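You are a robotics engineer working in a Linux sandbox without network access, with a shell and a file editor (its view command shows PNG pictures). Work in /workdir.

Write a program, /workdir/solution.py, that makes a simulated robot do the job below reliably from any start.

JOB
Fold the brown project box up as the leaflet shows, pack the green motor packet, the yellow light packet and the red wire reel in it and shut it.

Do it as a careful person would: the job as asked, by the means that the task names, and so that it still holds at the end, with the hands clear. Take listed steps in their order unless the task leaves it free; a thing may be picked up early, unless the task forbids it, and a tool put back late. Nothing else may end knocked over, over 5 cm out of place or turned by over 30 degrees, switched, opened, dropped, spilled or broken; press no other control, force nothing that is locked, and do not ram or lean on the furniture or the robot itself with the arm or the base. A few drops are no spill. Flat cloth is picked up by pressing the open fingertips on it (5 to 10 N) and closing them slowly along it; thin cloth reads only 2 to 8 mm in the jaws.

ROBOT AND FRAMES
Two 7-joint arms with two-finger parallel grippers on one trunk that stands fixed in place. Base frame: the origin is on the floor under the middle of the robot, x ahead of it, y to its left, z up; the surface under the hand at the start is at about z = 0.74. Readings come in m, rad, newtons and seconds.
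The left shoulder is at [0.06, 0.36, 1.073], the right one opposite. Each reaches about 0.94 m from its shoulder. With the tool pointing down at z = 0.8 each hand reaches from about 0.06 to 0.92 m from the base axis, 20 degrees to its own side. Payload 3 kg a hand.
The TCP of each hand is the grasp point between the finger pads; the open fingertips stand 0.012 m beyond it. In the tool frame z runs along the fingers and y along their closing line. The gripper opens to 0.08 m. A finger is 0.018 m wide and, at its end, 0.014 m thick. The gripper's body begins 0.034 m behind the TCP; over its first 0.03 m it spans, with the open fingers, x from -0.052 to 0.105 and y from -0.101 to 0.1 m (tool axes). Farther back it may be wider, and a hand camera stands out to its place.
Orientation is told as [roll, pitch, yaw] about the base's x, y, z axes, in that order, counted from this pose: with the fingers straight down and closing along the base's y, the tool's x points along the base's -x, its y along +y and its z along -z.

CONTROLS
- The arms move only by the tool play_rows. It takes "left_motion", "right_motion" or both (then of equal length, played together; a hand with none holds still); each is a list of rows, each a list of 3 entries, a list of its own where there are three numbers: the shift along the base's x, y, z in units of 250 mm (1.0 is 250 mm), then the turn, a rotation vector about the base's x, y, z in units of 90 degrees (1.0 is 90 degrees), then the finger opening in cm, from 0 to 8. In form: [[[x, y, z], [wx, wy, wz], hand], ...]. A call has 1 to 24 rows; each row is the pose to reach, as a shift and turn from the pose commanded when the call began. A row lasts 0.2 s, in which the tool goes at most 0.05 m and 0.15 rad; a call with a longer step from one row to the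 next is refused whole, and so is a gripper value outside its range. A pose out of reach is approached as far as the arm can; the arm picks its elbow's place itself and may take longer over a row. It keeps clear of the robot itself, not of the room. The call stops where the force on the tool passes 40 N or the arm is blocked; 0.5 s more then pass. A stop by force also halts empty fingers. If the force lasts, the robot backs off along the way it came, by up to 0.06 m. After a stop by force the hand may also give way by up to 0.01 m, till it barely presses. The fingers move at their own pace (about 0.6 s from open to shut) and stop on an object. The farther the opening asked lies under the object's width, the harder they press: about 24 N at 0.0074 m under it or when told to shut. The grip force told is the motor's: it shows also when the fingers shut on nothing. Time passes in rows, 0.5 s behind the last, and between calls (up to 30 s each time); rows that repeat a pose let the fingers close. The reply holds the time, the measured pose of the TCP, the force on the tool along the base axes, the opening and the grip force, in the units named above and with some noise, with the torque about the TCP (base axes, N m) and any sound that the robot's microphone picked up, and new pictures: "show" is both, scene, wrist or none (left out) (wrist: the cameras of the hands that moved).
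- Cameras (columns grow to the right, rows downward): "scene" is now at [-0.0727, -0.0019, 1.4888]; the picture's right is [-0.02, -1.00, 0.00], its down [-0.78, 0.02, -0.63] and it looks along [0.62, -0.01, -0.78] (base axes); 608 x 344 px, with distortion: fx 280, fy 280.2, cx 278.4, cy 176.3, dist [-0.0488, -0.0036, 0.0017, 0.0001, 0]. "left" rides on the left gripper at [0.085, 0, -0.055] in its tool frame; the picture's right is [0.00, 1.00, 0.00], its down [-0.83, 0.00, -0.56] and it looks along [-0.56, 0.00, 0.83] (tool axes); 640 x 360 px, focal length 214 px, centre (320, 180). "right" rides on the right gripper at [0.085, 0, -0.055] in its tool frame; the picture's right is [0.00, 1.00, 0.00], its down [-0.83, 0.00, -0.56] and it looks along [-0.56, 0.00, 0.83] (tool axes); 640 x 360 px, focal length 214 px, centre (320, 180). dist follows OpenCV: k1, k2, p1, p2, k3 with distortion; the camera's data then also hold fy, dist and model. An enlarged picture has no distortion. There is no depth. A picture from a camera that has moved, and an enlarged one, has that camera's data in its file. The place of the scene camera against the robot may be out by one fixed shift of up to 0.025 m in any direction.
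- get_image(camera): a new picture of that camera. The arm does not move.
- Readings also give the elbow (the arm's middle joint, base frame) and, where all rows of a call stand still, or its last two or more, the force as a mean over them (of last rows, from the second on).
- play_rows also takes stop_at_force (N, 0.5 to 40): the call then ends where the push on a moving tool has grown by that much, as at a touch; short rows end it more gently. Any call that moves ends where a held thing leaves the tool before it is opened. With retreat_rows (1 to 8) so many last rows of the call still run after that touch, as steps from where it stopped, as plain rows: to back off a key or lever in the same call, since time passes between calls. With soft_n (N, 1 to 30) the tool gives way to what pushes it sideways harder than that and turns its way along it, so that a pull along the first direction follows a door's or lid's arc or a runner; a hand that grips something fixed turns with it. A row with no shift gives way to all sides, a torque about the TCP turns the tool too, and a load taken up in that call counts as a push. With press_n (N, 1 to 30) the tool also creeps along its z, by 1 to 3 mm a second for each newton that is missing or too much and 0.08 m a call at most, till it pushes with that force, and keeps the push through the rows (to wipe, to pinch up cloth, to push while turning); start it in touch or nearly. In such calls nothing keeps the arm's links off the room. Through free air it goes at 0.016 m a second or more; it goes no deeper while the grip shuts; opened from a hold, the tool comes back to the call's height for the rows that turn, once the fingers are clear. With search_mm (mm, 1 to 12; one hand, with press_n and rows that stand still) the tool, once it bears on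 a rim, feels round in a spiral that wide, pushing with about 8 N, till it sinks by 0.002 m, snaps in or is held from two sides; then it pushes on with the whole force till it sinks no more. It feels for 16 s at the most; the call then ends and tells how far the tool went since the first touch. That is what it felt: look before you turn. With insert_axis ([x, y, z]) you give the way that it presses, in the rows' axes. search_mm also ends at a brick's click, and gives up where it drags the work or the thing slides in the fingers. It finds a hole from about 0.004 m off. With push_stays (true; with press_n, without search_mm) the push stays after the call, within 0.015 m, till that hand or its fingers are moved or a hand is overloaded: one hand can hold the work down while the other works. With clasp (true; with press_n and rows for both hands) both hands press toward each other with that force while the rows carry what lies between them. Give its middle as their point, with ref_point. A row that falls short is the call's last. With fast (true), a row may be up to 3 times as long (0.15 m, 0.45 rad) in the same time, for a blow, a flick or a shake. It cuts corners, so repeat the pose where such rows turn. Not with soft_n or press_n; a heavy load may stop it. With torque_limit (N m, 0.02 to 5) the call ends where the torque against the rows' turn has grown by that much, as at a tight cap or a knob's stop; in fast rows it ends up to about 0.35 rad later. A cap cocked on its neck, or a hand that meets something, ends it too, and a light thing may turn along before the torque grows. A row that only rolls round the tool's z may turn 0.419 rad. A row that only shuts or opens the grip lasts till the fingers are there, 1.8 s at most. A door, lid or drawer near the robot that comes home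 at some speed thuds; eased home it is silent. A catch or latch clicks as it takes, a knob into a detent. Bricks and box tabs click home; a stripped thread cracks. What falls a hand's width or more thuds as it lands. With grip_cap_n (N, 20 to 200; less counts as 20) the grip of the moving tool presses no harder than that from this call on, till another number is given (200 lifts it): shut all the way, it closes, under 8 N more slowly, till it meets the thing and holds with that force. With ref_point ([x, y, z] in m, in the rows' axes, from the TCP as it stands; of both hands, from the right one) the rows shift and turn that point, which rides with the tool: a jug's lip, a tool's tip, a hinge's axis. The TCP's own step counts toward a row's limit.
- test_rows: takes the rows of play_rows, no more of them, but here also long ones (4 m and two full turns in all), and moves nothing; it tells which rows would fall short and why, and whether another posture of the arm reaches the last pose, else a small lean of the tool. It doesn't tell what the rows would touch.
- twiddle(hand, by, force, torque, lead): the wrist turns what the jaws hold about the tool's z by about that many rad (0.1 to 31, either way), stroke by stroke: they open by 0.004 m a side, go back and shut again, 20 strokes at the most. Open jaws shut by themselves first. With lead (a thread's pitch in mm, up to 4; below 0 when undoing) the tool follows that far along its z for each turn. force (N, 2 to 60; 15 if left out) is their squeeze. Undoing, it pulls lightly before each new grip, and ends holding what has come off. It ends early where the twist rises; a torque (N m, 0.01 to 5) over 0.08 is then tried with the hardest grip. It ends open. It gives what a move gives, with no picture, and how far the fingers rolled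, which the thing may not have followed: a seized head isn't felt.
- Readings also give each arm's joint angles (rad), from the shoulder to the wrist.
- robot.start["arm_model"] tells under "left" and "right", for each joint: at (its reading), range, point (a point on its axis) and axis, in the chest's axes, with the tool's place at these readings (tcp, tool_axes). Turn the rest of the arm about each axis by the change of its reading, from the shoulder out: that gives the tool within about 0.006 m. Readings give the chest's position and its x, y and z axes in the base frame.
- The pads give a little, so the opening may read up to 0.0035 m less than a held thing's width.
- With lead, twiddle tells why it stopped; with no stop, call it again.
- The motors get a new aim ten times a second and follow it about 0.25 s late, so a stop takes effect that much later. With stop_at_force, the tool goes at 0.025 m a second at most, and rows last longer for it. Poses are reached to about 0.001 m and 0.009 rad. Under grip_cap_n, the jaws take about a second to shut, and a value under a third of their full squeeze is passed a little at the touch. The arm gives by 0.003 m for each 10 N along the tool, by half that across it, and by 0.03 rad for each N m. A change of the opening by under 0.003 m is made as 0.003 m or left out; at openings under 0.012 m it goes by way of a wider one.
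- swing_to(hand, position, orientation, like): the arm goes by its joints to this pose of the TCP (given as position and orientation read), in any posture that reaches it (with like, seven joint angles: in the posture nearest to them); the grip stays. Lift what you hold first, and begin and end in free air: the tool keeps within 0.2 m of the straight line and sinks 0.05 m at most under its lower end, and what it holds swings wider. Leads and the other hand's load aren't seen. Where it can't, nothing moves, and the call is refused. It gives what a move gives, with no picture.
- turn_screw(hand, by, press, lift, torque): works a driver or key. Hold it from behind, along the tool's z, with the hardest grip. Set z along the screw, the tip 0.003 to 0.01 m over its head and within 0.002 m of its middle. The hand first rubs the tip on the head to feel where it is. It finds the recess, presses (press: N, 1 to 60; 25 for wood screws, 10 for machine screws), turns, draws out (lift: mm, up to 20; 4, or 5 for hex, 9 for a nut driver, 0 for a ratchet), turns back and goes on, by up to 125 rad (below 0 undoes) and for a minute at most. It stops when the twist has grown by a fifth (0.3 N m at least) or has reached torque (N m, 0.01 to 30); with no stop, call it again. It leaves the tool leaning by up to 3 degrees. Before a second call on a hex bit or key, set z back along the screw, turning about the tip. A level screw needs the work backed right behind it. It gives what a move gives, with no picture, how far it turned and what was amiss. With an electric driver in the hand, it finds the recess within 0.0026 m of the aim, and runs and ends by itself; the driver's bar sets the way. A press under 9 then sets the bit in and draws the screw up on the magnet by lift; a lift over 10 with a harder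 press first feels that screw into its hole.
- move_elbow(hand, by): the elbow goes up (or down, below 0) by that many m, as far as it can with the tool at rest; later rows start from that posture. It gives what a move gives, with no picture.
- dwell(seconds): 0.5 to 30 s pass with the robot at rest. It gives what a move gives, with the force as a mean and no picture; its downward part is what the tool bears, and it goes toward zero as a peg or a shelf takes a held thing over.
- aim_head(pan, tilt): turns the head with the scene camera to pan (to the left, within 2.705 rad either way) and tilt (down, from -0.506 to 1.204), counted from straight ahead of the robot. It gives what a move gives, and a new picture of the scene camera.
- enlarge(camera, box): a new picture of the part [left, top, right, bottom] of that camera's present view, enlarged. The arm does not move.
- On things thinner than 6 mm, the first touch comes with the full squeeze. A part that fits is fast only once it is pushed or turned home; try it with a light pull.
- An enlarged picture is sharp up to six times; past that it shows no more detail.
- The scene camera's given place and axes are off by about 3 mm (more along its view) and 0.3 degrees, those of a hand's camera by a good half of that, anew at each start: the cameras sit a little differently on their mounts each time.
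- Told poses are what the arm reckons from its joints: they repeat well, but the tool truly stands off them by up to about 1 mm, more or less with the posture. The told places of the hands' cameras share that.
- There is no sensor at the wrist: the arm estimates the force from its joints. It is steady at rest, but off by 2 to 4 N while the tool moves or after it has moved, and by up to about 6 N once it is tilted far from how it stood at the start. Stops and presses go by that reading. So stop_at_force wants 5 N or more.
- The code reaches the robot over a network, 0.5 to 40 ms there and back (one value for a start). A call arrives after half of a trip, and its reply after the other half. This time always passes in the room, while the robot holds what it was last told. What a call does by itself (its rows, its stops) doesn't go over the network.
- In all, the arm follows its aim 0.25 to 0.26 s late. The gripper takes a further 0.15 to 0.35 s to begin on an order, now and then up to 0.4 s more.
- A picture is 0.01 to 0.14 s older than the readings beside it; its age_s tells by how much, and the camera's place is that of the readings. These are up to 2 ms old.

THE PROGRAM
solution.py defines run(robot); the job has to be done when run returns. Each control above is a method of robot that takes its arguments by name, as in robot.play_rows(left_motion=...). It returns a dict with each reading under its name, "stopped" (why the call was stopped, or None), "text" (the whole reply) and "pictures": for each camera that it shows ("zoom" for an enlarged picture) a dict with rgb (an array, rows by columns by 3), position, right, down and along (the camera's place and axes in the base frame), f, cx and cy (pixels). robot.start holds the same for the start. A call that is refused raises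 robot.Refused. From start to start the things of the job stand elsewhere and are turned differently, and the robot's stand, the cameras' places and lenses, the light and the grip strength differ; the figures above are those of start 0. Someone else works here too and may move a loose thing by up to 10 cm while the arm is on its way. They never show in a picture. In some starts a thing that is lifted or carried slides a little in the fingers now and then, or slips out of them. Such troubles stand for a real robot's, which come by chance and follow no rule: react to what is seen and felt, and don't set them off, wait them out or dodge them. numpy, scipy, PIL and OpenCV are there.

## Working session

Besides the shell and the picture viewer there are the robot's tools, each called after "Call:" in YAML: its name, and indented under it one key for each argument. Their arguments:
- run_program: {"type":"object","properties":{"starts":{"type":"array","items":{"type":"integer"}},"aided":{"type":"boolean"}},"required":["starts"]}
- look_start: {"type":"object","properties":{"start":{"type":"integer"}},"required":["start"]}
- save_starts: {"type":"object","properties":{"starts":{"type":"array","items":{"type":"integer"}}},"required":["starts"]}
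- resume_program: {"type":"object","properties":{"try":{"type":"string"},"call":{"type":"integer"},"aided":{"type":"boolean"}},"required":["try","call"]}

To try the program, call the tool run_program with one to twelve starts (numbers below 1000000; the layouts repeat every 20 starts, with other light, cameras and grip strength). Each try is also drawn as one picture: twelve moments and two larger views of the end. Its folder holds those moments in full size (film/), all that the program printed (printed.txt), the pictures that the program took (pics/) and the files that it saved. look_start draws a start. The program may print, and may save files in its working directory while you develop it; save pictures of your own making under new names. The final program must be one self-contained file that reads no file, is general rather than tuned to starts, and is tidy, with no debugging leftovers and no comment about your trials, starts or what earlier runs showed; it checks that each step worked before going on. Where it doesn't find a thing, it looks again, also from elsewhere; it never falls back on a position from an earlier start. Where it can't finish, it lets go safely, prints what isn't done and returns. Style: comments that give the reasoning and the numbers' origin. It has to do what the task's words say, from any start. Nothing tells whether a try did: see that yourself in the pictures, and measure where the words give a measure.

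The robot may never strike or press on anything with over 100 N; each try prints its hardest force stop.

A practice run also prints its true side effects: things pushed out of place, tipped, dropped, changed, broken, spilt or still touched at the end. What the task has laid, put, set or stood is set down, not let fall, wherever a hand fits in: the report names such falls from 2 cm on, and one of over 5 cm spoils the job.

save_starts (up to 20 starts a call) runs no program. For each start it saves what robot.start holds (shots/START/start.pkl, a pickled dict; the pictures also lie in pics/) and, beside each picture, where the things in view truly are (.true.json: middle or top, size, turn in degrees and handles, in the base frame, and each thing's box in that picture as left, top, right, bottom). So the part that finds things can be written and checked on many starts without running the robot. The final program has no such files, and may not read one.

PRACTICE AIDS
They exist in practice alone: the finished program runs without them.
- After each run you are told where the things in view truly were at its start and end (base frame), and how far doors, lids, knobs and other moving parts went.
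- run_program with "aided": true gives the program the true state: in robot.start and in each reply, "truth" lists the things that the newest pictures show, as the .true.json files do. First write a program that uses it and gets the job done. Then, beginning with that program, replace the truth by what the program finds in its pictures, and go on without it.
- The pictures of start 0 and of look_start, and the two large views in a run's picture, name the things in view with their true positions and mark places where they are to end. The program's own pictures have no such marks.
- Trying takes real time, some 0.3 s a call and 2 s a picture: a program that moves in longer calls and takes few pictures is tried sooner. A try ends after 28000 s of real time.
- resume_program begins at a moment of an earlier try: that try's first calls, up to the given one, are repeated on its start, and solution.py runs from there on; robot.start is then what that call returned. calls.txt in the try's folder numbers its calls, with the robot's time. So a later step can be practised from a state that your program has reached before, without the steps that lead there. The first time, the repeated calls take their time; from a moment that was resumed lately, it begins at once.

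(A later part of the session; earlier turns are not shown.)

```bash
cd /workdir; cat src/b_view.py src/d_find.py; cat dev/hook.py dev/x1.py dev/x2.py dev/lg dev/ed.py
```

```text
# ---------------------------------------------------------------- pictures

class View:
    """A picture with its camera. `fix` corrects the camera's mount: a shift and a turn (rad) in
    its own axes."""

    def __init__(self, picture, fix):
        self.picture, self.fix = picture, fix
        self.rgb = picture['rgb'].astype(np.float32)
        self.axes = np.array([picture['right'], picture['down'], picture['along']])
        self.place = 1000 * np.array(picture['position'])
        # Ratios of the channels don't change with shade, and a colour cast only shifts their logs.
        red, green, blue = np.log(cv2.GaussianBlur(self.rgb, (0, 0), 0.8) + 4).transpose(2, 0, 1)
        self.hue = np.dstack([red - green, green - blue])
        self.brown = red - blue
        self.light = np.log(self.rgb.mean(2) + 4)

    def project(self, points, fix=None):
        fix = self.fix if fix is None else fix
        d = ((points - self.place) @ self.axes.T - fix[:3]) @ matrix(fix[3:])
        xy = d[..., :2] / np.maximum(d[..., 2:], 1.0)
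        k1, k2, p1, p2, _ = self.picture.get('dist', np.zeros(5))
        x, y = np.moveaxis(np.clip(xy, -2, 2), -1, 0)
        r2 = x * x + y * y
        xy = xy * (1 + k1 * r2 + k2 * r2 * r2)[..., None] + np.stack(
            [2 * p1 * x * y + p2 * (r2 + 2 * x * x), p1 * (r2 + 2 * y * y) + 2 * p2 * x * y], -1)
        return self.picture['f'] * xy + [self.picture['cx'] - 0.5, self.picture['cy'] - 0.5]

    def on_plane(self, uv, z):
        """The point at height z that shows at this pixel."""
        eye = self.place + self.fix[:3] @ self.axes
        to_base = matrix(self.fix[3:]).T @ self.axes
        aim = np.zeros(2)
        for _ in range(5):
            aim += (uv - self.project(eye + 500 * np.r_[aim, 1] @ to_base)) / self.picture['f']
        ray = np.r_[aim, 1] @ to_base
        return eye + ray * (z - eye[2]) / min(ray[2], -1e-3)

    def scale(self, point):
        """Pixels per mm at that point."""
        return self.picture['f'] / max((point - self.place) @ self.axes[2], 30.0)

    @staticmethod
    def sample(image, uv):
        """The image at these pixels, nan outside it."""
        if image.ndim == 3:
            return np.stack([View.sample(layer, uv) for layer in image.transpose(2, 0, 1)], -1)
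        return ndimage.map_coordinates(image, [uv[..., 1], uv[..., 0]], order=1, cval=np.nan)


# ---------------------------------------------------------------- finding things

# Hues are log(red / green) and log(green / blue). The card's is given against the table's.
CARD_HUE = np.array([0.15, 0.18])
MIDDLE = 44.0       # Y of the flat blank's middle


def card_and_table(hue):
    """Where hues, counted from the table's, are those of card and of bare table. Card that lies
    in the shade of card is up to twice as brown; the robot is grey, so less brown than the table."""
    brown = hue @ CARD_HUE / (CARD_HUE @ CARD_HUE)
    off = abs(hue @ [CARD_HUE[1], -CARD_HUE[0]]) / np.linalg.norm(CARD_HUE)
    return (brown > 0.5) & (brown < 2.4) & (off < 0.1), (abs(brown) < 0.27) & (off < 0.05), brown < -0.35


class BoxView:
    """A picture of the box, to be held against the model."""

    def __init__(self, view, table_hue):
        self.view = view
        self.card, self.bare, robot = card_and_table(view.hue - table_hue)
        self.patches = ndimage.label(self.card)[0]
        self.brown = np.where(ndimage.binary_opening(robot), np.nan, view.brown)
        self.cut = self.brown - view.light / 2      # cut edges are both browner and darker than faces

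    def misfit(self, frame, angles, slack=0):
        """The area (mm2) where card shows in place of table or table in place of card, leaving out
        what lies within `slack` pixels of the model's outline. Brown that hangs together with
        nothing in that outline, as the leaflet's drawings, is not the box's."""
        cover = silhouette(self.view, box_solids(frame, angles))
        kernel = np.ones((2 * slack + 1,) * 2, np.uint8)
        ours = np.bincount(self.patches[self.card & (cover > 0)], minlength=self.patches.max() + 1) > 0
        wrong = self.bare & (cv2.erode(cover, kernel) > 0) | ours[self.patches] & (cv2.dilate(cover, kernel) == 0)
        return wrong.sum() / self.view.scale(frame.c) ** 2

    def cut_edges(self, frame, angles, name):
        """The length (mm) over which that panel's edges lie on lines that look like cut edges."""
        total, scale = 0.0, self.view.scale(frame.c)
        uv = self.view.project(box_solids(frame, angles)[list(PANELS).index(name)].reshape(2, -1, 3).mean(0))
        for a, b in zip(uv, np.roll(uv, -1, 0)):
            length = np.linalg.norm(b - a)
            pieces = int(length / scale / 8)      # the flutes make a dash every 8 mm or so
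            if pieces:
                line = np.linspace(a, b, 8 * pieces).reshape(pieces, 8, 2)
                normal = (b - a)[::-1] * [1, -1] / length
                left, on, right = (View.sample(self.cut, line + 3.2 * scale * d * normal).mean(1) for d in (-1, 0, 1))
                total += 8 * np.nansum(np.clip((on - np.maximum(left, right)) / 0.2, 0, 1))
        return total

    def crease(self, frame, angles, name):
        """The angles with that crease's fitted anew. The lid's direction shows much better than the
        back wall's, so it is kept while that is tried."""
        def turned(angle):
            lid = angles.get('lid', 0) + (angles.get(name, 0) - angle) * (name == 'back wall')
            return {**angles, 'lid': lid, name: angle}

        def fit(angle):
            # Where a panel shows only by its edge, the angle that was expected wins a near tie.
            return (self.cut_edges(frame, turned(angle), name) - self.misfit(frame, turned(angle)) / 10
                    - 0.15 * abs(angle - angles.get(name, 0)))
        rough = max(np.arange(-14 if name.endswith(' ear') else 0, 126, 2.0), key=fit)
        return turned(max(rough + np.arange(-1.5, 2, 0.5), key=fit))

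    def place(self, frame, angles, loose, reaches):
        """The box's frame, with the `loose` creases left some play, and the share of its outline that fits."""
        def shape(x):
            return box_solids(Frame(*x[:3]), {**angles, **dict(zip(loose, x[3:]))})
        x, share = align([(self.view, self.brown, lambda x: self.view.fix)], shape,
                         [*frame.c[:2], frame.yaw, *map(angles.get, loose)],
                         [reaches[0], reaches[0], reaches[0] / 2] + [3] * len(loose), reaches)
        return Frame(*x[:3]), share[0]


class TopView:
    """The table as seen from straight above, with rows along x and columns along y."""
    STEP = 4.0

    def __init__(self, view):
        x, y = np.meshgrid(np.arange(120, 1100, self.STEP), np.arange(-700, 700, self.STEP), indexing='ij')
        self.xy, self.eye = np.dstack([x, y]), view.place
        uv = view.project(np.dstack([x, y, np.full_like(x, TABLE)]))
        hue = np.nan_to_num(view.sample(view.hue, uv), nan=9.0)
        light = np.nan_to_num(view.sample(ndimage.gaussian_filter(view.light, 1), uv))
        # Most of what lies in front of the robot is bare table, so the commonest hue is its hue.
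        ahead = (abs(x - 570) < 200) & (abs(y) < 380)
        self.table_hue = np.median(hue[ahead], 0)
        for _ in range(6):
            like = np.linalg.norm(hue - self.table_hue, axis=2) < 0.07
            self.table_hue = hue[like & ahead].mean(0)
        self.card = card_and_table(hue - self.table_hue)[0]
        # The floor has the table's hue but little more than half its brightness.
        self.bare = card_and_table(ndimage.gaussian_filter(hue - self.table_hue, (1, 1, 0)))[1] & (
            light > np.median(light[like & ahead]) - 0.3)

    def cell(self, point):
        cell = np.round((np.asarray(point)[..., :2] - self.xy[0, 0]) / self.STEP).astype(int)
        return np.clip(cell, 0, np.array(self.card.shape) - 1)

    def cover(self, frame, angles):
        """The cells that the box hides from the camera."""
        mask = np.zeros(self.card.shape, np.uint8)
        for corners in box_solids(frame, angles):
            shadow = self.eye + (corners - self.eye) * (TABLE - self.eye[2]) / (corners[:, 2:] - self.eye[2])
            cv2.fillConvexPoly(mask, cv2.convexHull(self.cell(shadow)[:, ::-1].astype(np.int32)), 1)
        return mask > 0

    def box(self, angles, near):
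        """The box's rough place, by matching the shape that it would show at `near`, and the share
        of that shape that matches."""
        best, half = (0.0, None), 62
        row, column = self.cell(near)
        card = np.pad(self.card, half).astype(np.float32)
        for yaw in range(0, 360, 5):
            shift = about('z', yaw)[:2, 1] * MIDDLE
            mask = np.pad(self.cover(Frame(*(self.xy[row, column] - shift), yaw), angles), half)
            mask = mask[row:row + 2 * half + 1, column:column + 2 * half + 1]
            pattern = 2.0 * mask - ndimage.binary_dilation(mask, iterations=5)
            score = cv2.matchTemplate(card, pattern.astype(np.float32), cv2.TM_CCORR) / mask.sum()
            if score.max() > best[0]:
                best = (score.max(), Frame(*(self.xy[np.unravel_index(score.argmax(), score.shape)] - shift), yaw))
        return best[::-1]

    def room(self, frame, spots):
        """The x of the table's front edge and, for each cell, how far it is from the other edges
        and from all but the job's things (below zero: how far within them)."""
        ours = self.cover(frame, {})
        for spot in spots:
            ours |= np.linalg.norm(self.xy - spot[:2], axis=2) < 45
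        table = ndimage.binary_opening(self.bare, iterations=2)
        # The things' shadows count as table too.
        parts, _ = ndimage.label(table | ndimage.binary_dilation(ours, iterations=4))
        free = parts == parts[tuple(self.cell(frame.c))]
        edge = ((free & table).sum(1) > 200 / self.STEP).argmax()
        free[:edge + 4] = True
        free = ndimage.binary_closing(np.pad(free, 2, 'edge'), iterations=2)[2:-2, 2:-2]
        # The table's front face and its rounded edge show as the first 20 mm.
        return self.xy[edge, 0, 0] + 20, self.STEP * (ndimage.distance_transform_edt(free) - ndimage.distance_transform_edt(~free))


# A thing's pixels are those whose hue, weighed by `tint`, passes `least`: about halfway between its
# own and those of card and table. The slots keep 4 mm between things, fingers and walls.
Item = namedtuple('Item', 'name size tint least hand slot')
ITEMS = (Item('green motor packet', (58, 38, 20), (-1.0, 0.0), 0.15, 'left', (38, -13)),
         Item('yellow light packet', (55, 36, 18), (-0.3, 1.0), 0.5, 'left', (-38, -13)),
         Item('red wire reel', (42, 42, 20), (1.0, -0.6), 0.27, 'right', (0, 32)))
Found = namedtuple('Found', 'frame size')       # the frame's X runs along the thing's length


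def item_solid(frame, size, floor):
    if size[0] == size[1]:
        # Only the reel's label and wire are red; its white flanges stand 3 mm beyond them.
        outline = (size[0] / 2 - 3) * unit(np.arange(0, 360, 30)).T
    else:
        outline = whole((size[0] / 2, -size[1] / 2), (size[0] / 2, size[1] / 2))
    return frame.place(slab(outline, size[2]) + [0, 0, floor])


def overlap(a, b):
    """Shared area over joint area of two convex outlines."""
    a, b = (cv2.convexHull(np.float32(points)) for points in (a, b))
    shared = cv2.intersectConvexConvex(a, b)[0]
    return shared / max(cv2.contourArea(a) + cv2.contourArea(b) - shared, 1.0)


def find_item(view, item, near, within, floor=0.0):
    """The thing of that colour and shape that lies within this distance of `near`, or None."""
    tints = {other: view.hue @ np.float32(other.tint) - other.least for other in ITEMS}
    tint = tints[item]
    mask = (tint > 0) & (tint == np.max(list(tints.values()), 0)) & (view.light > 2.6)
    gap = max(1, round(3 * view.scale(near)))           # bridges the lettering
    parts, _ = ndimage.label(ndimage.binary_dilation(ndimage.binary_opening(mask), iterations=gap))
    length, width, height = item.size
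    lying = [item.size] if length == width else [item.size, (length, height, width)]
    best = (0.6, None)
    for k, window in enumerate(ndimage.find_objects(parts), 1):
        pixels = np.argwhere(mask[window] & (parts[window] == k))[:, ::-1] + [window[1].start, window[0].start]
        if len(pixels) < 15:
            continue
        hull = cv2.convexHull(np.float32(pixels))[:, 0]
        middle = (hull.min(0) + hull.max(0)) / 2
        for size in lying:
            place = view.on_plane(middle, TABLE + floor + size[2] / 2)
            if np.linalg.norm((place - near)[:2]) > within:
                continue
            for yaw in range(0, 180, 10):
                frame = Frame(*place[:2], yaw)
                # A packet is taken to stand on its side only where that fits clearly better.
                score = overlap(hull, view.project(item_solid(frame, size, floor))) - 0.08 * (size != item.size)
                if score > best[0]:
                    best = (score, Found(frame, size))
    if best[1] is None:
        return None
    frame, size = best[1]
    x, _ = align([(view, tint, lambda x: view.fix)], lambda x: [item_solid(Frame(*x), size, floor)],
                 [*frame.c[:2], frame.yaw], (3, 3, 8), (4, 3, 2), 0.2)
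    return Found(Frame(*x), size)




# ================= development hook (not part of the final program)
import pickle, zlib, base64, os
np.set_printoptions(precision=1, suppress=True, linewidth=250)
OURS = ['brown project box'] + [i.name for i in ITEMS]
class Dev: n = 0; truth = {}; fresh = set(); log = open('log.txt', 'w'); t = 0; job = None; frm = None
def L(*a): print('#%d t%.0f' % (Dev.n, Dev.t), *a, file=Dev.log, flush=True)
def tname(n): return 'brown project box ' + n.replace('near wing', 'left lid wing').replace('far wing', 'right lid wing').replace('near ', 'left ').replace('far ', 'right ').replace('flap', 'lid flap')
def ab(n): return {'floor': 'FL', 'flap': 'Fp', 'lid': 'Li', 'far wing': 'fW', 'near wing': 'nW'}.get(n) or ''.join(w[0] if w in ('near', 'far') else w[0].upper() for w in n.split())
def tangles(): return {n: Dev.truth[tname(n)]['now'] for n in PANELS if tname(n) in Dev.truth}
def tbox():
    b = Dev.truth.get('brown project box')
    return b and Frame(b['centre'][0] * 1000, b['centre'][1] * 1000, b['yaw'])
def note(r):
    Dev.t = r.get('time_s', Dev.t); Dev.fresh = set()
    for t in r.get('truth') or []:
        old = Dev.truth.get(t['name'])
        if old and t['name'] in OURS and np.linalg.norm(np.subtract(t['centre'], old['centre'])) > .02 and min(np.linalg.norm(np.subtract(t['centre'], Dev.job.arms.readings[h + '_position'])) for h in SIDE) > .05 and 'inside' not in t['name']:
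            L('MOVED', t['name'], old['centre'], t['centre'])
        Dev.truth[t['name']] = t; Dev.fresh.add(t['name'])
_call = Arms.call
def call(self, control, **a):
    r = _call(self, control, **a); Dev.n += 1; note(r)
    if r.get('stopped'): L('STOP', r['stopped'][:110], hands())
    for l in r['text'].split('\n'):
        if l.startswith('heard'): L(l[:100])
    if control == 'play_rows':
        for l in r['text'].split('\n'):
            if not re.match(r'(left_|right_|chest|head|time_s|heard|stopped|truth|(left|right) joints allow|played|nothing|stops so far)', l) and l.strip(): L('TEXT', l[:300])
    if VERBOSE and control in ('play_rows', 'dwell'): L('   ', hands(), angs(), joints(self) if VERBOSE > 1 else '')
    return r
Arms.call = call
_play = Arms.play
def joints(self): return ' '.join('%s[%s] e%s' % (h[0], I(np.degrees(self.readings[h + '_joint angles'])), I(1000 * np.array(self.readings[h + '_elbow']))) for h in SIDE)
def play(self, ways, **k):
    try: return _play(self, ways, **k)
    except Upset as u:
        if 'short' in str(u):
            L('SHORT', hands(), 'lag', [I(self.lag(h)) for h in ways], joints(self))
            try: L('TEST', self.robot.test_rows(**{h + '_motion': [[[0, 0, 0], [0, 0, 0], self.aim[h].o / 10]] for h in ways})['text'][:400]); Dev.n += 1
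            except Exception as e: L('TEST', e)
        raise
Arms.play = play
I = lambda v: ','.join('%d' % round(x) for x in v)
def hands():
    j = Dev.job; F = tbox() or j.box
    return ' '.join('%s %s o%.0f F%s' % (h[0], I(F.local(j.arms.pose(h).p)), j.arms.pose(h).o, I(np.array(j.arms.readings[h + '_contact_force']) @ F.R)) for h in SIDE)
def angs(): return ' '.join('%s%.0f' % (ab(n), a) for n, a in tangles().items() if abs(a) > 1.5 and not (n in Dev.job.locked and abs(a - 90) < 3.5))
def err():
    j = Dev.job; T = tbox()
    return 'box %s y%.1f' % (I(j.box.c[:2]), j.box.yaw) + (' e%s %.1f' % (T.local(j.box.c)[:2], wrap(j.box.yaw - T.yaw)) + (' TILT%g' % Dev.truth['brown project box']['tilt'] if Dev.truth['brown project box']['tilt'] else '') if T else '')
_place = BoxView.place
def place(self, frame, angles, loose, reaches):
    r = _place(self, frame, angles, loose, reaches); Dev.share = r[1]; Dev.mis = self.misfit(r[0], angles, 4); return r
BoxView.place = place
_look = Bench.look
def look(self, *creases):
    self.follow(); before = dict(box=(*self.box.c[:2], self.box.yaw), angles=dict(self.angles), loose=self.loose(), creases=creases, fix=self.fix['scene'], hue=self.table_hue, held=bool(self.held))
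    try: _look(self, *creases)
    finally:
        T = tangles(); B = tbox()
        pickle.dump(dict(before, truth=T, tbox=B and (*B.c[:2], B.yaw)), open('look_%03d.pkl' % Dev.n, 'wb'))
        L('look', err(), 'sh%.2f mis%.0f' % (Dev.share, Dev.mis), ' '.join('%s=%.0f/%s' % (ab(n), self.angles.get(n, 0), '%.0f' % T[n] if n in T else '?') for n in creases), '|', angs() if creases else '')
Bench.look = look
_align = align
def align(views, *a, **k):
    x, s = _align(views, *a, **k)
    if len(views) > 3: L('calib', (100 * s).round(), x[3:6], x[6:9] * 1000, x[9:12], x[15:18])
    return x, s
_find = find_item
def find_item(view, item, near, within, floor=0.0):
    f = _find(view, item, near, within, floor); t = Dev.truth.get(item.name)
    L('find', item.name.split()[0], 'f%.0f' % view.picture['f'], f and '%s y%.0f h%d' % (I(f.frame.c[:2]), f.frame.yaw, f.size[2]), t and f and 'e%s %.0f' % (f.frame.c[:2] - np.array(t['centre'][:2]) * 1000, wrap(2 * (f.frame.yaw - t['yaw'])) / 2), t and 'z%.0f t%g' % (t['centre'][2] * 1000 - 740, t['tilt']))
    return f
Job.find_item = staticmethod(find_item)
_edge = Folder.press_edge
def press_edge(self, *a):
    f = _edge(self, *a); L('edge felt %.1f' % f, hands()); return f
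Folder.press_edge = press_edge
_print = print
def print(*a, **k):
    if 'file' not in k: L('PRINT', *a)
    _print(*a, **k)
def freeze(j):
    fr = lambda F: F and (*F.c[:2], F.yaw)
    return dict(n=Dev.n, t=Dev.t, fix=j.fix, hue=j.table_hue, box=fr(j.box), angles=j.angles, locked=j.locked, work=fr(j.work), edge=j.edge, room=None if j.room is None else np.clip(j.room, -100, 100).astype('i1'),
                found={i.name: (fr(f.frame), f.size) for i, f in j.found.items() if f}, held=j.held and (*j.held[:2], tuple(j.held[2]), fr(j.held[3])), aim={h: tuple(q) for h, q in j.arms.aim.items()}, clicks=j.arms.clicks,
                scene=j.scene and {k: v for k, v in j.scene.picture.items() if k != 'rgb'}, truth=Dev.truth)
def thaw(j, s):
    Dev.n = s['n']; Dev.truth = s['truth']; j.fix = s['fix']; j.table_hue = s['hue']; j.box = Frame(*s['box']); j.angles = s['angles']; j.locked = s['locked']; j.work = Frame(*s['work']); j.edge = s['edge']; j.room = s['room'].astype(float)
    j.found = {i: Found(Frame(*s['found'][i.name][0]), s['found'][i.name][1]) for i in ITEMS if i.name in s['found']}
    j.held = s['held'] and (*s['held'][:2], Pose(*s['held'][2]), Frame(*s['held'][3])); j.arms.aim = {h: Pose(*q) for h, q in s['aim'].items()}; j.arms.clicks = s['clicks']
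    j.scene = View(dict(s['scene'], rgb=np.full((344, 608, 3), 99, 'u1')), j.fix['scene']); j.top = TopView(j.scene)
_attempt = Bench.attempt
def attempt(self, what, *a, **k):
    if Dev.job is None:
        Dev.job = self; note(self.arms.readings)
        if STATES and self.arms.readings['time_s'] > 0:
            ss = [(pickle.loads(zlib.decompress(base64.b64decode(s))), w) for s, w in STATES]
            s, Dev.frm = min(ss, key=lambda sw: sum(np.linalg.norm(sw[0]['aim'][h][0] - self.arms.pose(h).p) for h in SIDE) + abs(sw[0].get('t', Dev.t) - Dev.t))
            thaw(self, s)
    if Dev.frm and Dev.frm not in what: return
    Dev.frm = None
    open('state_%03d_%s.b64' % (Dev.n, what.replace(' ', '_')), 'wb').write(base64.b64encode(zlib.compress(pickle.dumps(freeze(self)))))
    if UNTIL and UNTIL in what: L('END', err(), angs()); raise StopIteration
    L('==', what, joints(self.arms) if VERBOSE else ''); _attempt(self, what, *a, **k)
    if 'things' in what: L('work', I(self.work.c[:2]), 'edge', self.edge, err())
Bench.attempt = attempt
_run = run
def run(robot):
    try: _run(robot)
    except StopIteration: return
    Dev.job.box_view(Dev.job.box, 60); B = tbox()
    L('FINAL', err(), angs(), B and [(I(B.local(np.array(t['centre']) * 1000)), t['tilt']) for t in [Dev.truth.get(i.name) for i in ITEMS] if t])
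_pl = Arms.play
def play2(self, ways, **k):
    try: return _pl(self, ways, **k)
    except Upset: raise StopIteration
Arms.play = play2

_mv = Arms.move
def mv(self, hand, poses, **k):
    if len(poses) == 20 and k.get('pinching') and not hasattr(Dev, 'once'):
        Dev.once = 1
        for i, q in enumerate(poses[:18]): _mv(self, hand, [q], **k)
        return
    return _mv(self, hand, poses, **k)
Arms.move = mv
_p2 = print
def print(*a, **k):
    _p2(*a, **k)
    if 'file' not in k: raise StopIteration
#!/bin/bash
# lg RUN START FROM TO
f=$(ls -d /workdir/runs/$1*_start$2)/log.txt
sed -n "/$3/,/${4:-NEVER}/p" $f | grep -v 'stops so far' | sed 's/stopped in //; s/the force on the tool //; s/(the readings are.*now //; s/; the commanded pose[^l]*l[i ]* l /  l /; s/PRINT While trying to /! /' | cut -c1-${W:-190}
def sub(f,a,b):
    p='/workdir/'+(f if '/' in f else 'src/'+[x for x in __import__('os').listdir('/workdir/src') if x.startswith(f+'_')][0]); s=open(p).read()
    assert s.count(a)>=1,(f,a); open(p,'w').write(s.replace(a,b))
    if s.count(a)>1: print('note: %d matches'%s.count(a),a[:50])
def cut(f,a,b,new):
    p='/workdir/'+(f if '/' in f else 'src/'+[x for x in __import__('os').listdir('/workdir/src') if x.startswith(f+'_')][0]); s=open(p).read()
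    i=s.index(a); j=s.index(b,i) if b else len(s); open(p,'w').write(s[:i]+new+s[j:])
```

```bash
cd /workdir; ls runs | tail -12; W=220 dev/lg 070 19 'pack the green' | head -50; tail -30 runs/070_start19/calls.txt | cut -c1-150; cat runs/070_start19/printed.txt
```

```text
062_start5
062_start7
062_start9
063_start18
064_start19
065_start18
065_start19
066_start19
067_start19
068_start19
069_start19
070_start19
#274 t574 == pack the green motor packet l[-56,14,74,154,-31,26,-43] e180,395,1375 r[-63,49,58,151,-44,12,-61] e245,-565,1247
#275 t576     l 2,335,101 o80 F1,0,0 r 0,-46,62 o80 F1,3,0 WT94 IW85 BW45 Li16 Fp56 nBE90 nW91 fBE90 fW93 
#276 t576 look box 446,-141 y3.0 e[0.2 0.4] -0.0 sh0.86 mis44  | 
#277 t576 find green f1126 430,345 y132 h20 e[-0.6 -0.7] -3 z10 t0
#278 t578     l 2,334,100 o80 F0,-1,0 r -29,-245,100 o80 F0,0,1 WT94 IW85 BW45 Li16 Fp56 nBE90 nW91 fBE90 fW93 
#279 t580 MOVED green motor packet [0.431, 0.346, 0.75] [0.387, 0.427, 0.75]
#279 t580     l 10,486,60 o64 F0,-1,1 r -29,-245,99 o80 F0,0,1 WT94 IW85 BW45 Li16 Fp56 nBE90 nW91 fBE90 fW93 
#280 t580 find green f214 None None z10 t0
#281 t583     l 1,335,100 o80 F2,1,0 r -29,-245,100 o80 F0,1,0 WT94 IW85 BW45 Li16 Fp56 nBE90 nW91 fBE90 fW93 
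#282 t585     l 183,532,240 o80 F0,-2,-1 r -29,-244,99 o80 F-1,1,0 WT94 IW85 BW45 Li16 Fp56 nBE90 nW91 fBE90 fW93 
#287 t591     l 1,335,100 o80 F0,-1,0 r -29,-245,100 o80 F0,0,0 WT94 IW85 BW45 Li16 Fp56 nBE90 nW91 fBE90 fW93 
#288 t591 find green f1126 387,427 y134 h20 e[ 0.1 -0.2] -1 z10 t0
#289 t594     l -29,570,60 o64 F-1,-1,-1 r -29,-244,100 o80 F0,2,1 WT94 IW85 BW45 Li16 Fp56 nBE90 nW91 fBE90 fW93 
#290 t594 find green f214 387,425 y134 h20 e[-0.  -1.9] -1 z10 t0
#291 t595     l -28,568,28 o64 F0,0,0 r -29,-245,99 o80 F-1,2,0 WT94 IW85 BW45 Li16 Fp56 nBE90 nW91 fBE90 fW93 
#292 t596     l -29,568,7 o64 F0,0,0 r -29,-244,100 o80 F0,1,-1 WT94 IW85 BW45 Li16 Fp56 nBE90 nW91 fBE90 fW93 
#293 t598     l -30,568,7 o37 F0,0,0 r -29,-244,100 o80 F0,1,-1 WT94 IW85 BW45 Li16 Fp56 nBE90 nW91 fBE90 fW93 
#294 t599     l -29,569,35 o37 F1,-1,-1 r -29,-244,100 o80 F-2,1,0 WT94 IW85 BW45 Li16 Fp56 nBE90 nW91 fBE90 fW93 
#295 t605     l 38,-13,184 o37 F0,-1,-2 r -29,-244,99 o80 F0,1,1 WT94 IW85 BW45 Li16 Fp56 nBE90 nW91 fBE90 fW93 
#296 t605 look box 446,-141 y3.0 e[0.3 0.3] -0.0 sh0.67 mis57  | 
#297 t606 MOVED green motor packet [0.485, -0.15, 0.916] [0.487, -0.151, 0.753]
#297 t606 STOP row 4 (left hand): the held thing left the tool; the commanded pose is now the measured one l 39,-13,81 o0 F0,0,0 r -29,-244,99 o80 F1,1,1
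#297 t606 heard: thud
#297 t606     l 39,-13,81 o0 F0,0,0 r -29,-244,99 o80 F1,1,1 WT94 IW85 BW45 Li16 Fp56 nBE90 nW91 fBE90 fW93 
#297 t606 ! pack the green motor packet: the hand lost what it held.
268 565.7 s play_rows
269 566.9 s swing_to
270 568.5 s swing_to
271 569.8 s swing_to
272 570.8 s swing_to
273 573.5 s play_rows
274 573.5 s enlarge
275 576.1 s play_rows
276 576.1 s enlarge
277 576.2 s enlarge
278 578.4 s play_rows
279 580.5 s play_rows
280 580.5 s get_image
281 582.6 s play_rows
282 585.3 s play_rows
283 586.0 s swing_to
284 586.8 s swing_to
285 587.5 s swing_to
286 588.3 s swing_to
287 591.0 s play_rows
288 591.0 s enlarge
289 593.7 s play_rows
290 593.7 s get_image
291 594.7 s play_rows
292 596.2 s play_rows
293 598.0 s play_rows
294 599.3 s play_rows
295 604.9 s play_rows
296 604.9 s enlarge
297 606.2 s play_rows
While trying to pack the green motor packet: the hand lost what it held.
```

```bash
cd /workdir; cat dev/dry3.py; ls runs/070_start19 | head -40
```

```text
# dry3.py "x,y;x,y" [words]: least arm clearance / hand gap / joint margin per step, elbows at their top
import sys,glob; src=open('/workdir/dev/dry.py').read(); exec(src[:src.index("class Dry")])
import os
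SW=float(os.environ.get('SWL',0)),float(os.environ.get('SWR',0))
def swivel(m,q,h):
    P=fk(m,q)[2]; u=P[5]-P[0]; u/=np.linalg.norm(u); e=P[3]-P[0]; side=np.cross([0,0,1],u); side/=np.linalg.norm(side); up=np.cross(u,side)
    return np.arctan2(e@side,e@up)*(1 if h=='left' else -1)
def ik2(m,q,p,R,h):
    want=np.radians(SW[h=='right'])
    for it in range(30):
        p1,R1,P,A=fk(m,q); s=swivel(m,q,h); e=np.r_[p-p1,Rot.from_matrix(R@R1.T).as_rotvec(),.2*(want-s)]
        if np.abs(e).max()<1e-3: break
        J=np.vstack([np.cross(A,p1-P).T,A.T,[.2*(swivel(m,q+1e-4*d,h)-s)/1e-4 if k<4 else 0 for k,d in enumerate(np.eye(7))]])
        dq=J.T@np.linalg.solve(J@J.T+1e-4*np.eye(7),e); q=q+dq*min(1,.4/np.abs(dq).max())
    lo,hi=np.array(m['range']).T; g=np.minimum(q-lo,hi-q)[3:]
    return q,np.degrees(g.min())-99*(np.abs(e[:6]).max()>.004),int(g.argmin())+4
def mn(m,q,p,R,like=None):
    for it in range(60):
        p1,R1,P,A=fk(m,q); e=np.r_[p-p1,Rot.from_matrix(R@R1.T).as_rotvec()]
        if np.abs(e).max()<3e-4 and (like is None or it>30): break
        J=np.vstack([np.cross(A,p1-P).T,A.T]); Ji=J.T@np.linalg.inv(J@J.T+1e-4*np.eye(6)); dq=Ji@e
        lo,hi=np.array(m['range']).T; st=((q>=hi-1e-6)&(dq>0))|((q<=lo+1e-6)&(dq<0))
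        if st.any(): J=J*~st; Ji=J.T@np.linalg.inv(J@J.T+1e-4*np.eye(6)); dq=Ji@e
        if like is not None and it<30: dq+=.3*(np.eye(7)-Ji@J)@(like-q)
        q=np.clip(q+dq*min(1,.15/np.abs(dq).max()),lo,hi)
    lo,hi=np.array(m['range']).T; g=np.minimum(q-lo,hi-q)
    return q,np.degrees(g.min())-99*(np.abs(e).max()>.004),int(g.argmin())+1
def call(s,control,hand,like=None,by=0,**k):
    if control=='move_elbow':
        q=St.q[hand]; m=M[hand]; goal=fk(m,q)[2][3][2]+by; a=s.aim[hand]
        for _ in range(200):
            p1,R1,P,A=fk(m,q); e=goal-P[3][2]
            if abs(e)<.002: break
            n=np.linalg.svd(np.vstack([np.cross(A,p1-P).T,A.T]))[2][-1]; d=fk(m,q+1e-3*n)[2][3][2]-P[3][2]
            q=mn(m,q+.02*n*np.sign(d*e),ns['tcp'](a)/1e3,a.R)[0]
        St.q[hand]=s.readings[hand+'_joint angles']=q; s.readings[hand+'_elbow']=fk(m,q)[2][3]; return
    q=s.aim[hand]; q0=St.q[hand]; St.q[hand]=s.readings[hand+'_joint angles']=mn(M[hand],np.array(like),ns['tcp'](q)/1e3,q.R,np.array(like))[0]; s.readings[hand+'_elbow']=fk(M[hand],St.q[hand])[2][3]
    St.sw+='*%s%.0f'%(hand[0],max(np.linalg.norm(fk(M[hand],q0+t*(St.q[hand]-q0))[0]*1e3-ns['tcp'](q)) for t in(.25,.5,.75)))
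ns={}; exec(''.join(open(f).read() for f in sorted(glob.glob('/workdir/src/?_*.py'))),ns); globals().update({k:ns[k] for k in('Frame','Bench','Job','Arms','Found','ITEMS','SIDE')})
S=pickle.load(open('/workdir/shots/0/start.pkl','rb')); M=S['arm_model']
class St: sw=''
def pts(q):
    T=lambda P:q.p+(np.c_[P[:,:2],-P[:,2]])@q.R.T
    return T(BODY),T(hand(q.o))
def play(s,ways,**k):
    rows=s.rows(ways); n=len(next(iter(rows.values())))
    for i in range(n):
        for h in rows: s.aim[h]=rows[h][i]
        for h in rows:
            q=s.aim[h]; St.q[h],mg,j=mn(M[h],St.q[h],ns['tcp'](q)/1e3,q.R); s.readings[h+'_joint angles']=St.q[h]; s.readings[h+'_elbow']=fk(M[h],St.q[h])[2][3]; St.lim=min(St.lim,(mg,h[0]+str(j)+'@%d.%d'%(St.n,i)))
        if 'JV' in os.environ and (i%int(os.environ['JV'])==0 or i==n-1) and 'left' in rows: print(St.n,i,np.degrees(St.q['left']).round().astype(int),St.box.local(s.aim['left'].p).round(),s.aim['left'].R[:,2].round(2),round(mg))
        A,B=pts(s.aim['left']),pts(s.aim['right']); CA,CB=caps(M['left'],St.q['left'],'left'),caps(M['right'],St.q['right'],'left')
        ta,tb=cKDTree(np.vstack(A)),cKDTree(np.vstack(B))
        St.gap=min(St.gap,(ta.query(np.vstack(B),distance_upper_bound=60)[0].min(),St.n))
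        St.arm=min(St.arm,(min((np.linalg.norm(CA[:,None,:3]-CB[None,:,:3],axis=2)-CA[:,3:]-CB[:,3]).min(),(tb.query(CA[:,:3])[0]-CA[:,3]).min(),(ta.query(CB[:,:3])[0]-CB[:,3]).min()),St.n))
        P=St.box.local(np.vstack(A+B)); St.ext=np.maximum(St.ext,[(P[:,0]-.25*P[:,2]).max(),P[P[:,2]<48,1].max(initial=0),-P[P[:,2]<48,1].min(initial=0)])
    St.n+=1; return False
Arms.play=play; Arms.wait=lambda s,t:0; Arms.sync=lambda s,h:0; Arms.call=call
_pose=Arms.pose
def pose(s,h):
    if not hasattr(s,'aim'): return _pose(s,h)
    f=sys._getframe(1).f_code.co_name; q=s.aim[h]
    return q._replace(o=St.item.size[1]) if f=='pick' else q
Arms.pose=pose
def lag(s,h):
    f=sys._getframe(1).f_code.co_name
    return np.array([0,0,7.]) if f=='hold' else 4.4*sys._getframe(1).f_locals['outward'] if f=='press_edge' else np.zeros(3)
Arms.lag=lag
NOM={'side':89,'ear':90,'front wall':47,'wing':95,'flap':54,'back wall':46,'lid':float(os.environ.get('LID',17))}
def look(s,*c):
    for k in c: s.angles[k]=89 if k=='lid' and s.angles.get('lid',0)>50 else [a for w,a in NOM.items() if w in k.replace('near','')][0]
Bench.look=look
class R: start=S
for at in sys.argv[1].split(';'):
    j=Job(R); j.box=j.work=St.box=Frame(*map(float,at.split(',')),0); j.arms.clicks=2; St.q={h:np.array(M[h]['at']) for h in M}; St.lim=St.gap=St.arm=(999,0); St.n=0; St.ext=np.zeros(3); St.sw=''; j.stand_back(); out=[St.sw]; yaw=float(os.environ.get('YAW',0)); j.box=Frame(*(j.work.point(0,44)+eval(os.environ.get('OFF','0,0,0'))-44*ns['about']('z',yaw)[:,1])[:2],yaw)
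    if len(sys.argv)>2 and 'turn' not in sys.argv[2]: j.step_aside(*SIDE)
    for st in list(j.steps())[2:]:
        if 'pack' in st[0] or len(sys.argv)>2 and not any(w in st[0] for w in sys.argv[2].split(',')): continue
        St.lim=St.gap=St.arm=(999,0); St.n=0; St.ext=np.zeros(3); St.sw=''; st[1](0)
        out.append(''.join(w[0] for w in st[0].split() if w!='the')+St.sw+(':%.0f@%d'%St.arm)*int(St.arm[0]<50)+(' g%.0f@%d'%St.gap)*int(St.gap[0]<35)+(' L%.0f%s'%St.lim)*int(St.lim[0]<15)+(' E%d,%d,%d'%tuple(St.ext))*('EXT' in os.environ))
    print(at,' | '.join(out),flush=True)
calls.txt
film
film.png
log.txt
look_242.pkl
look_260.pkl
look_274.pkl
look_276.pkl
look_296.pkl
pics
printed.txt
solution.py
state_205_fold_the_near_wing.b64
state_242_fold_the_far_wing.b64
state_260_fold_the_flap.b64
state_274_pack_the_green_motor_packet.b64
```

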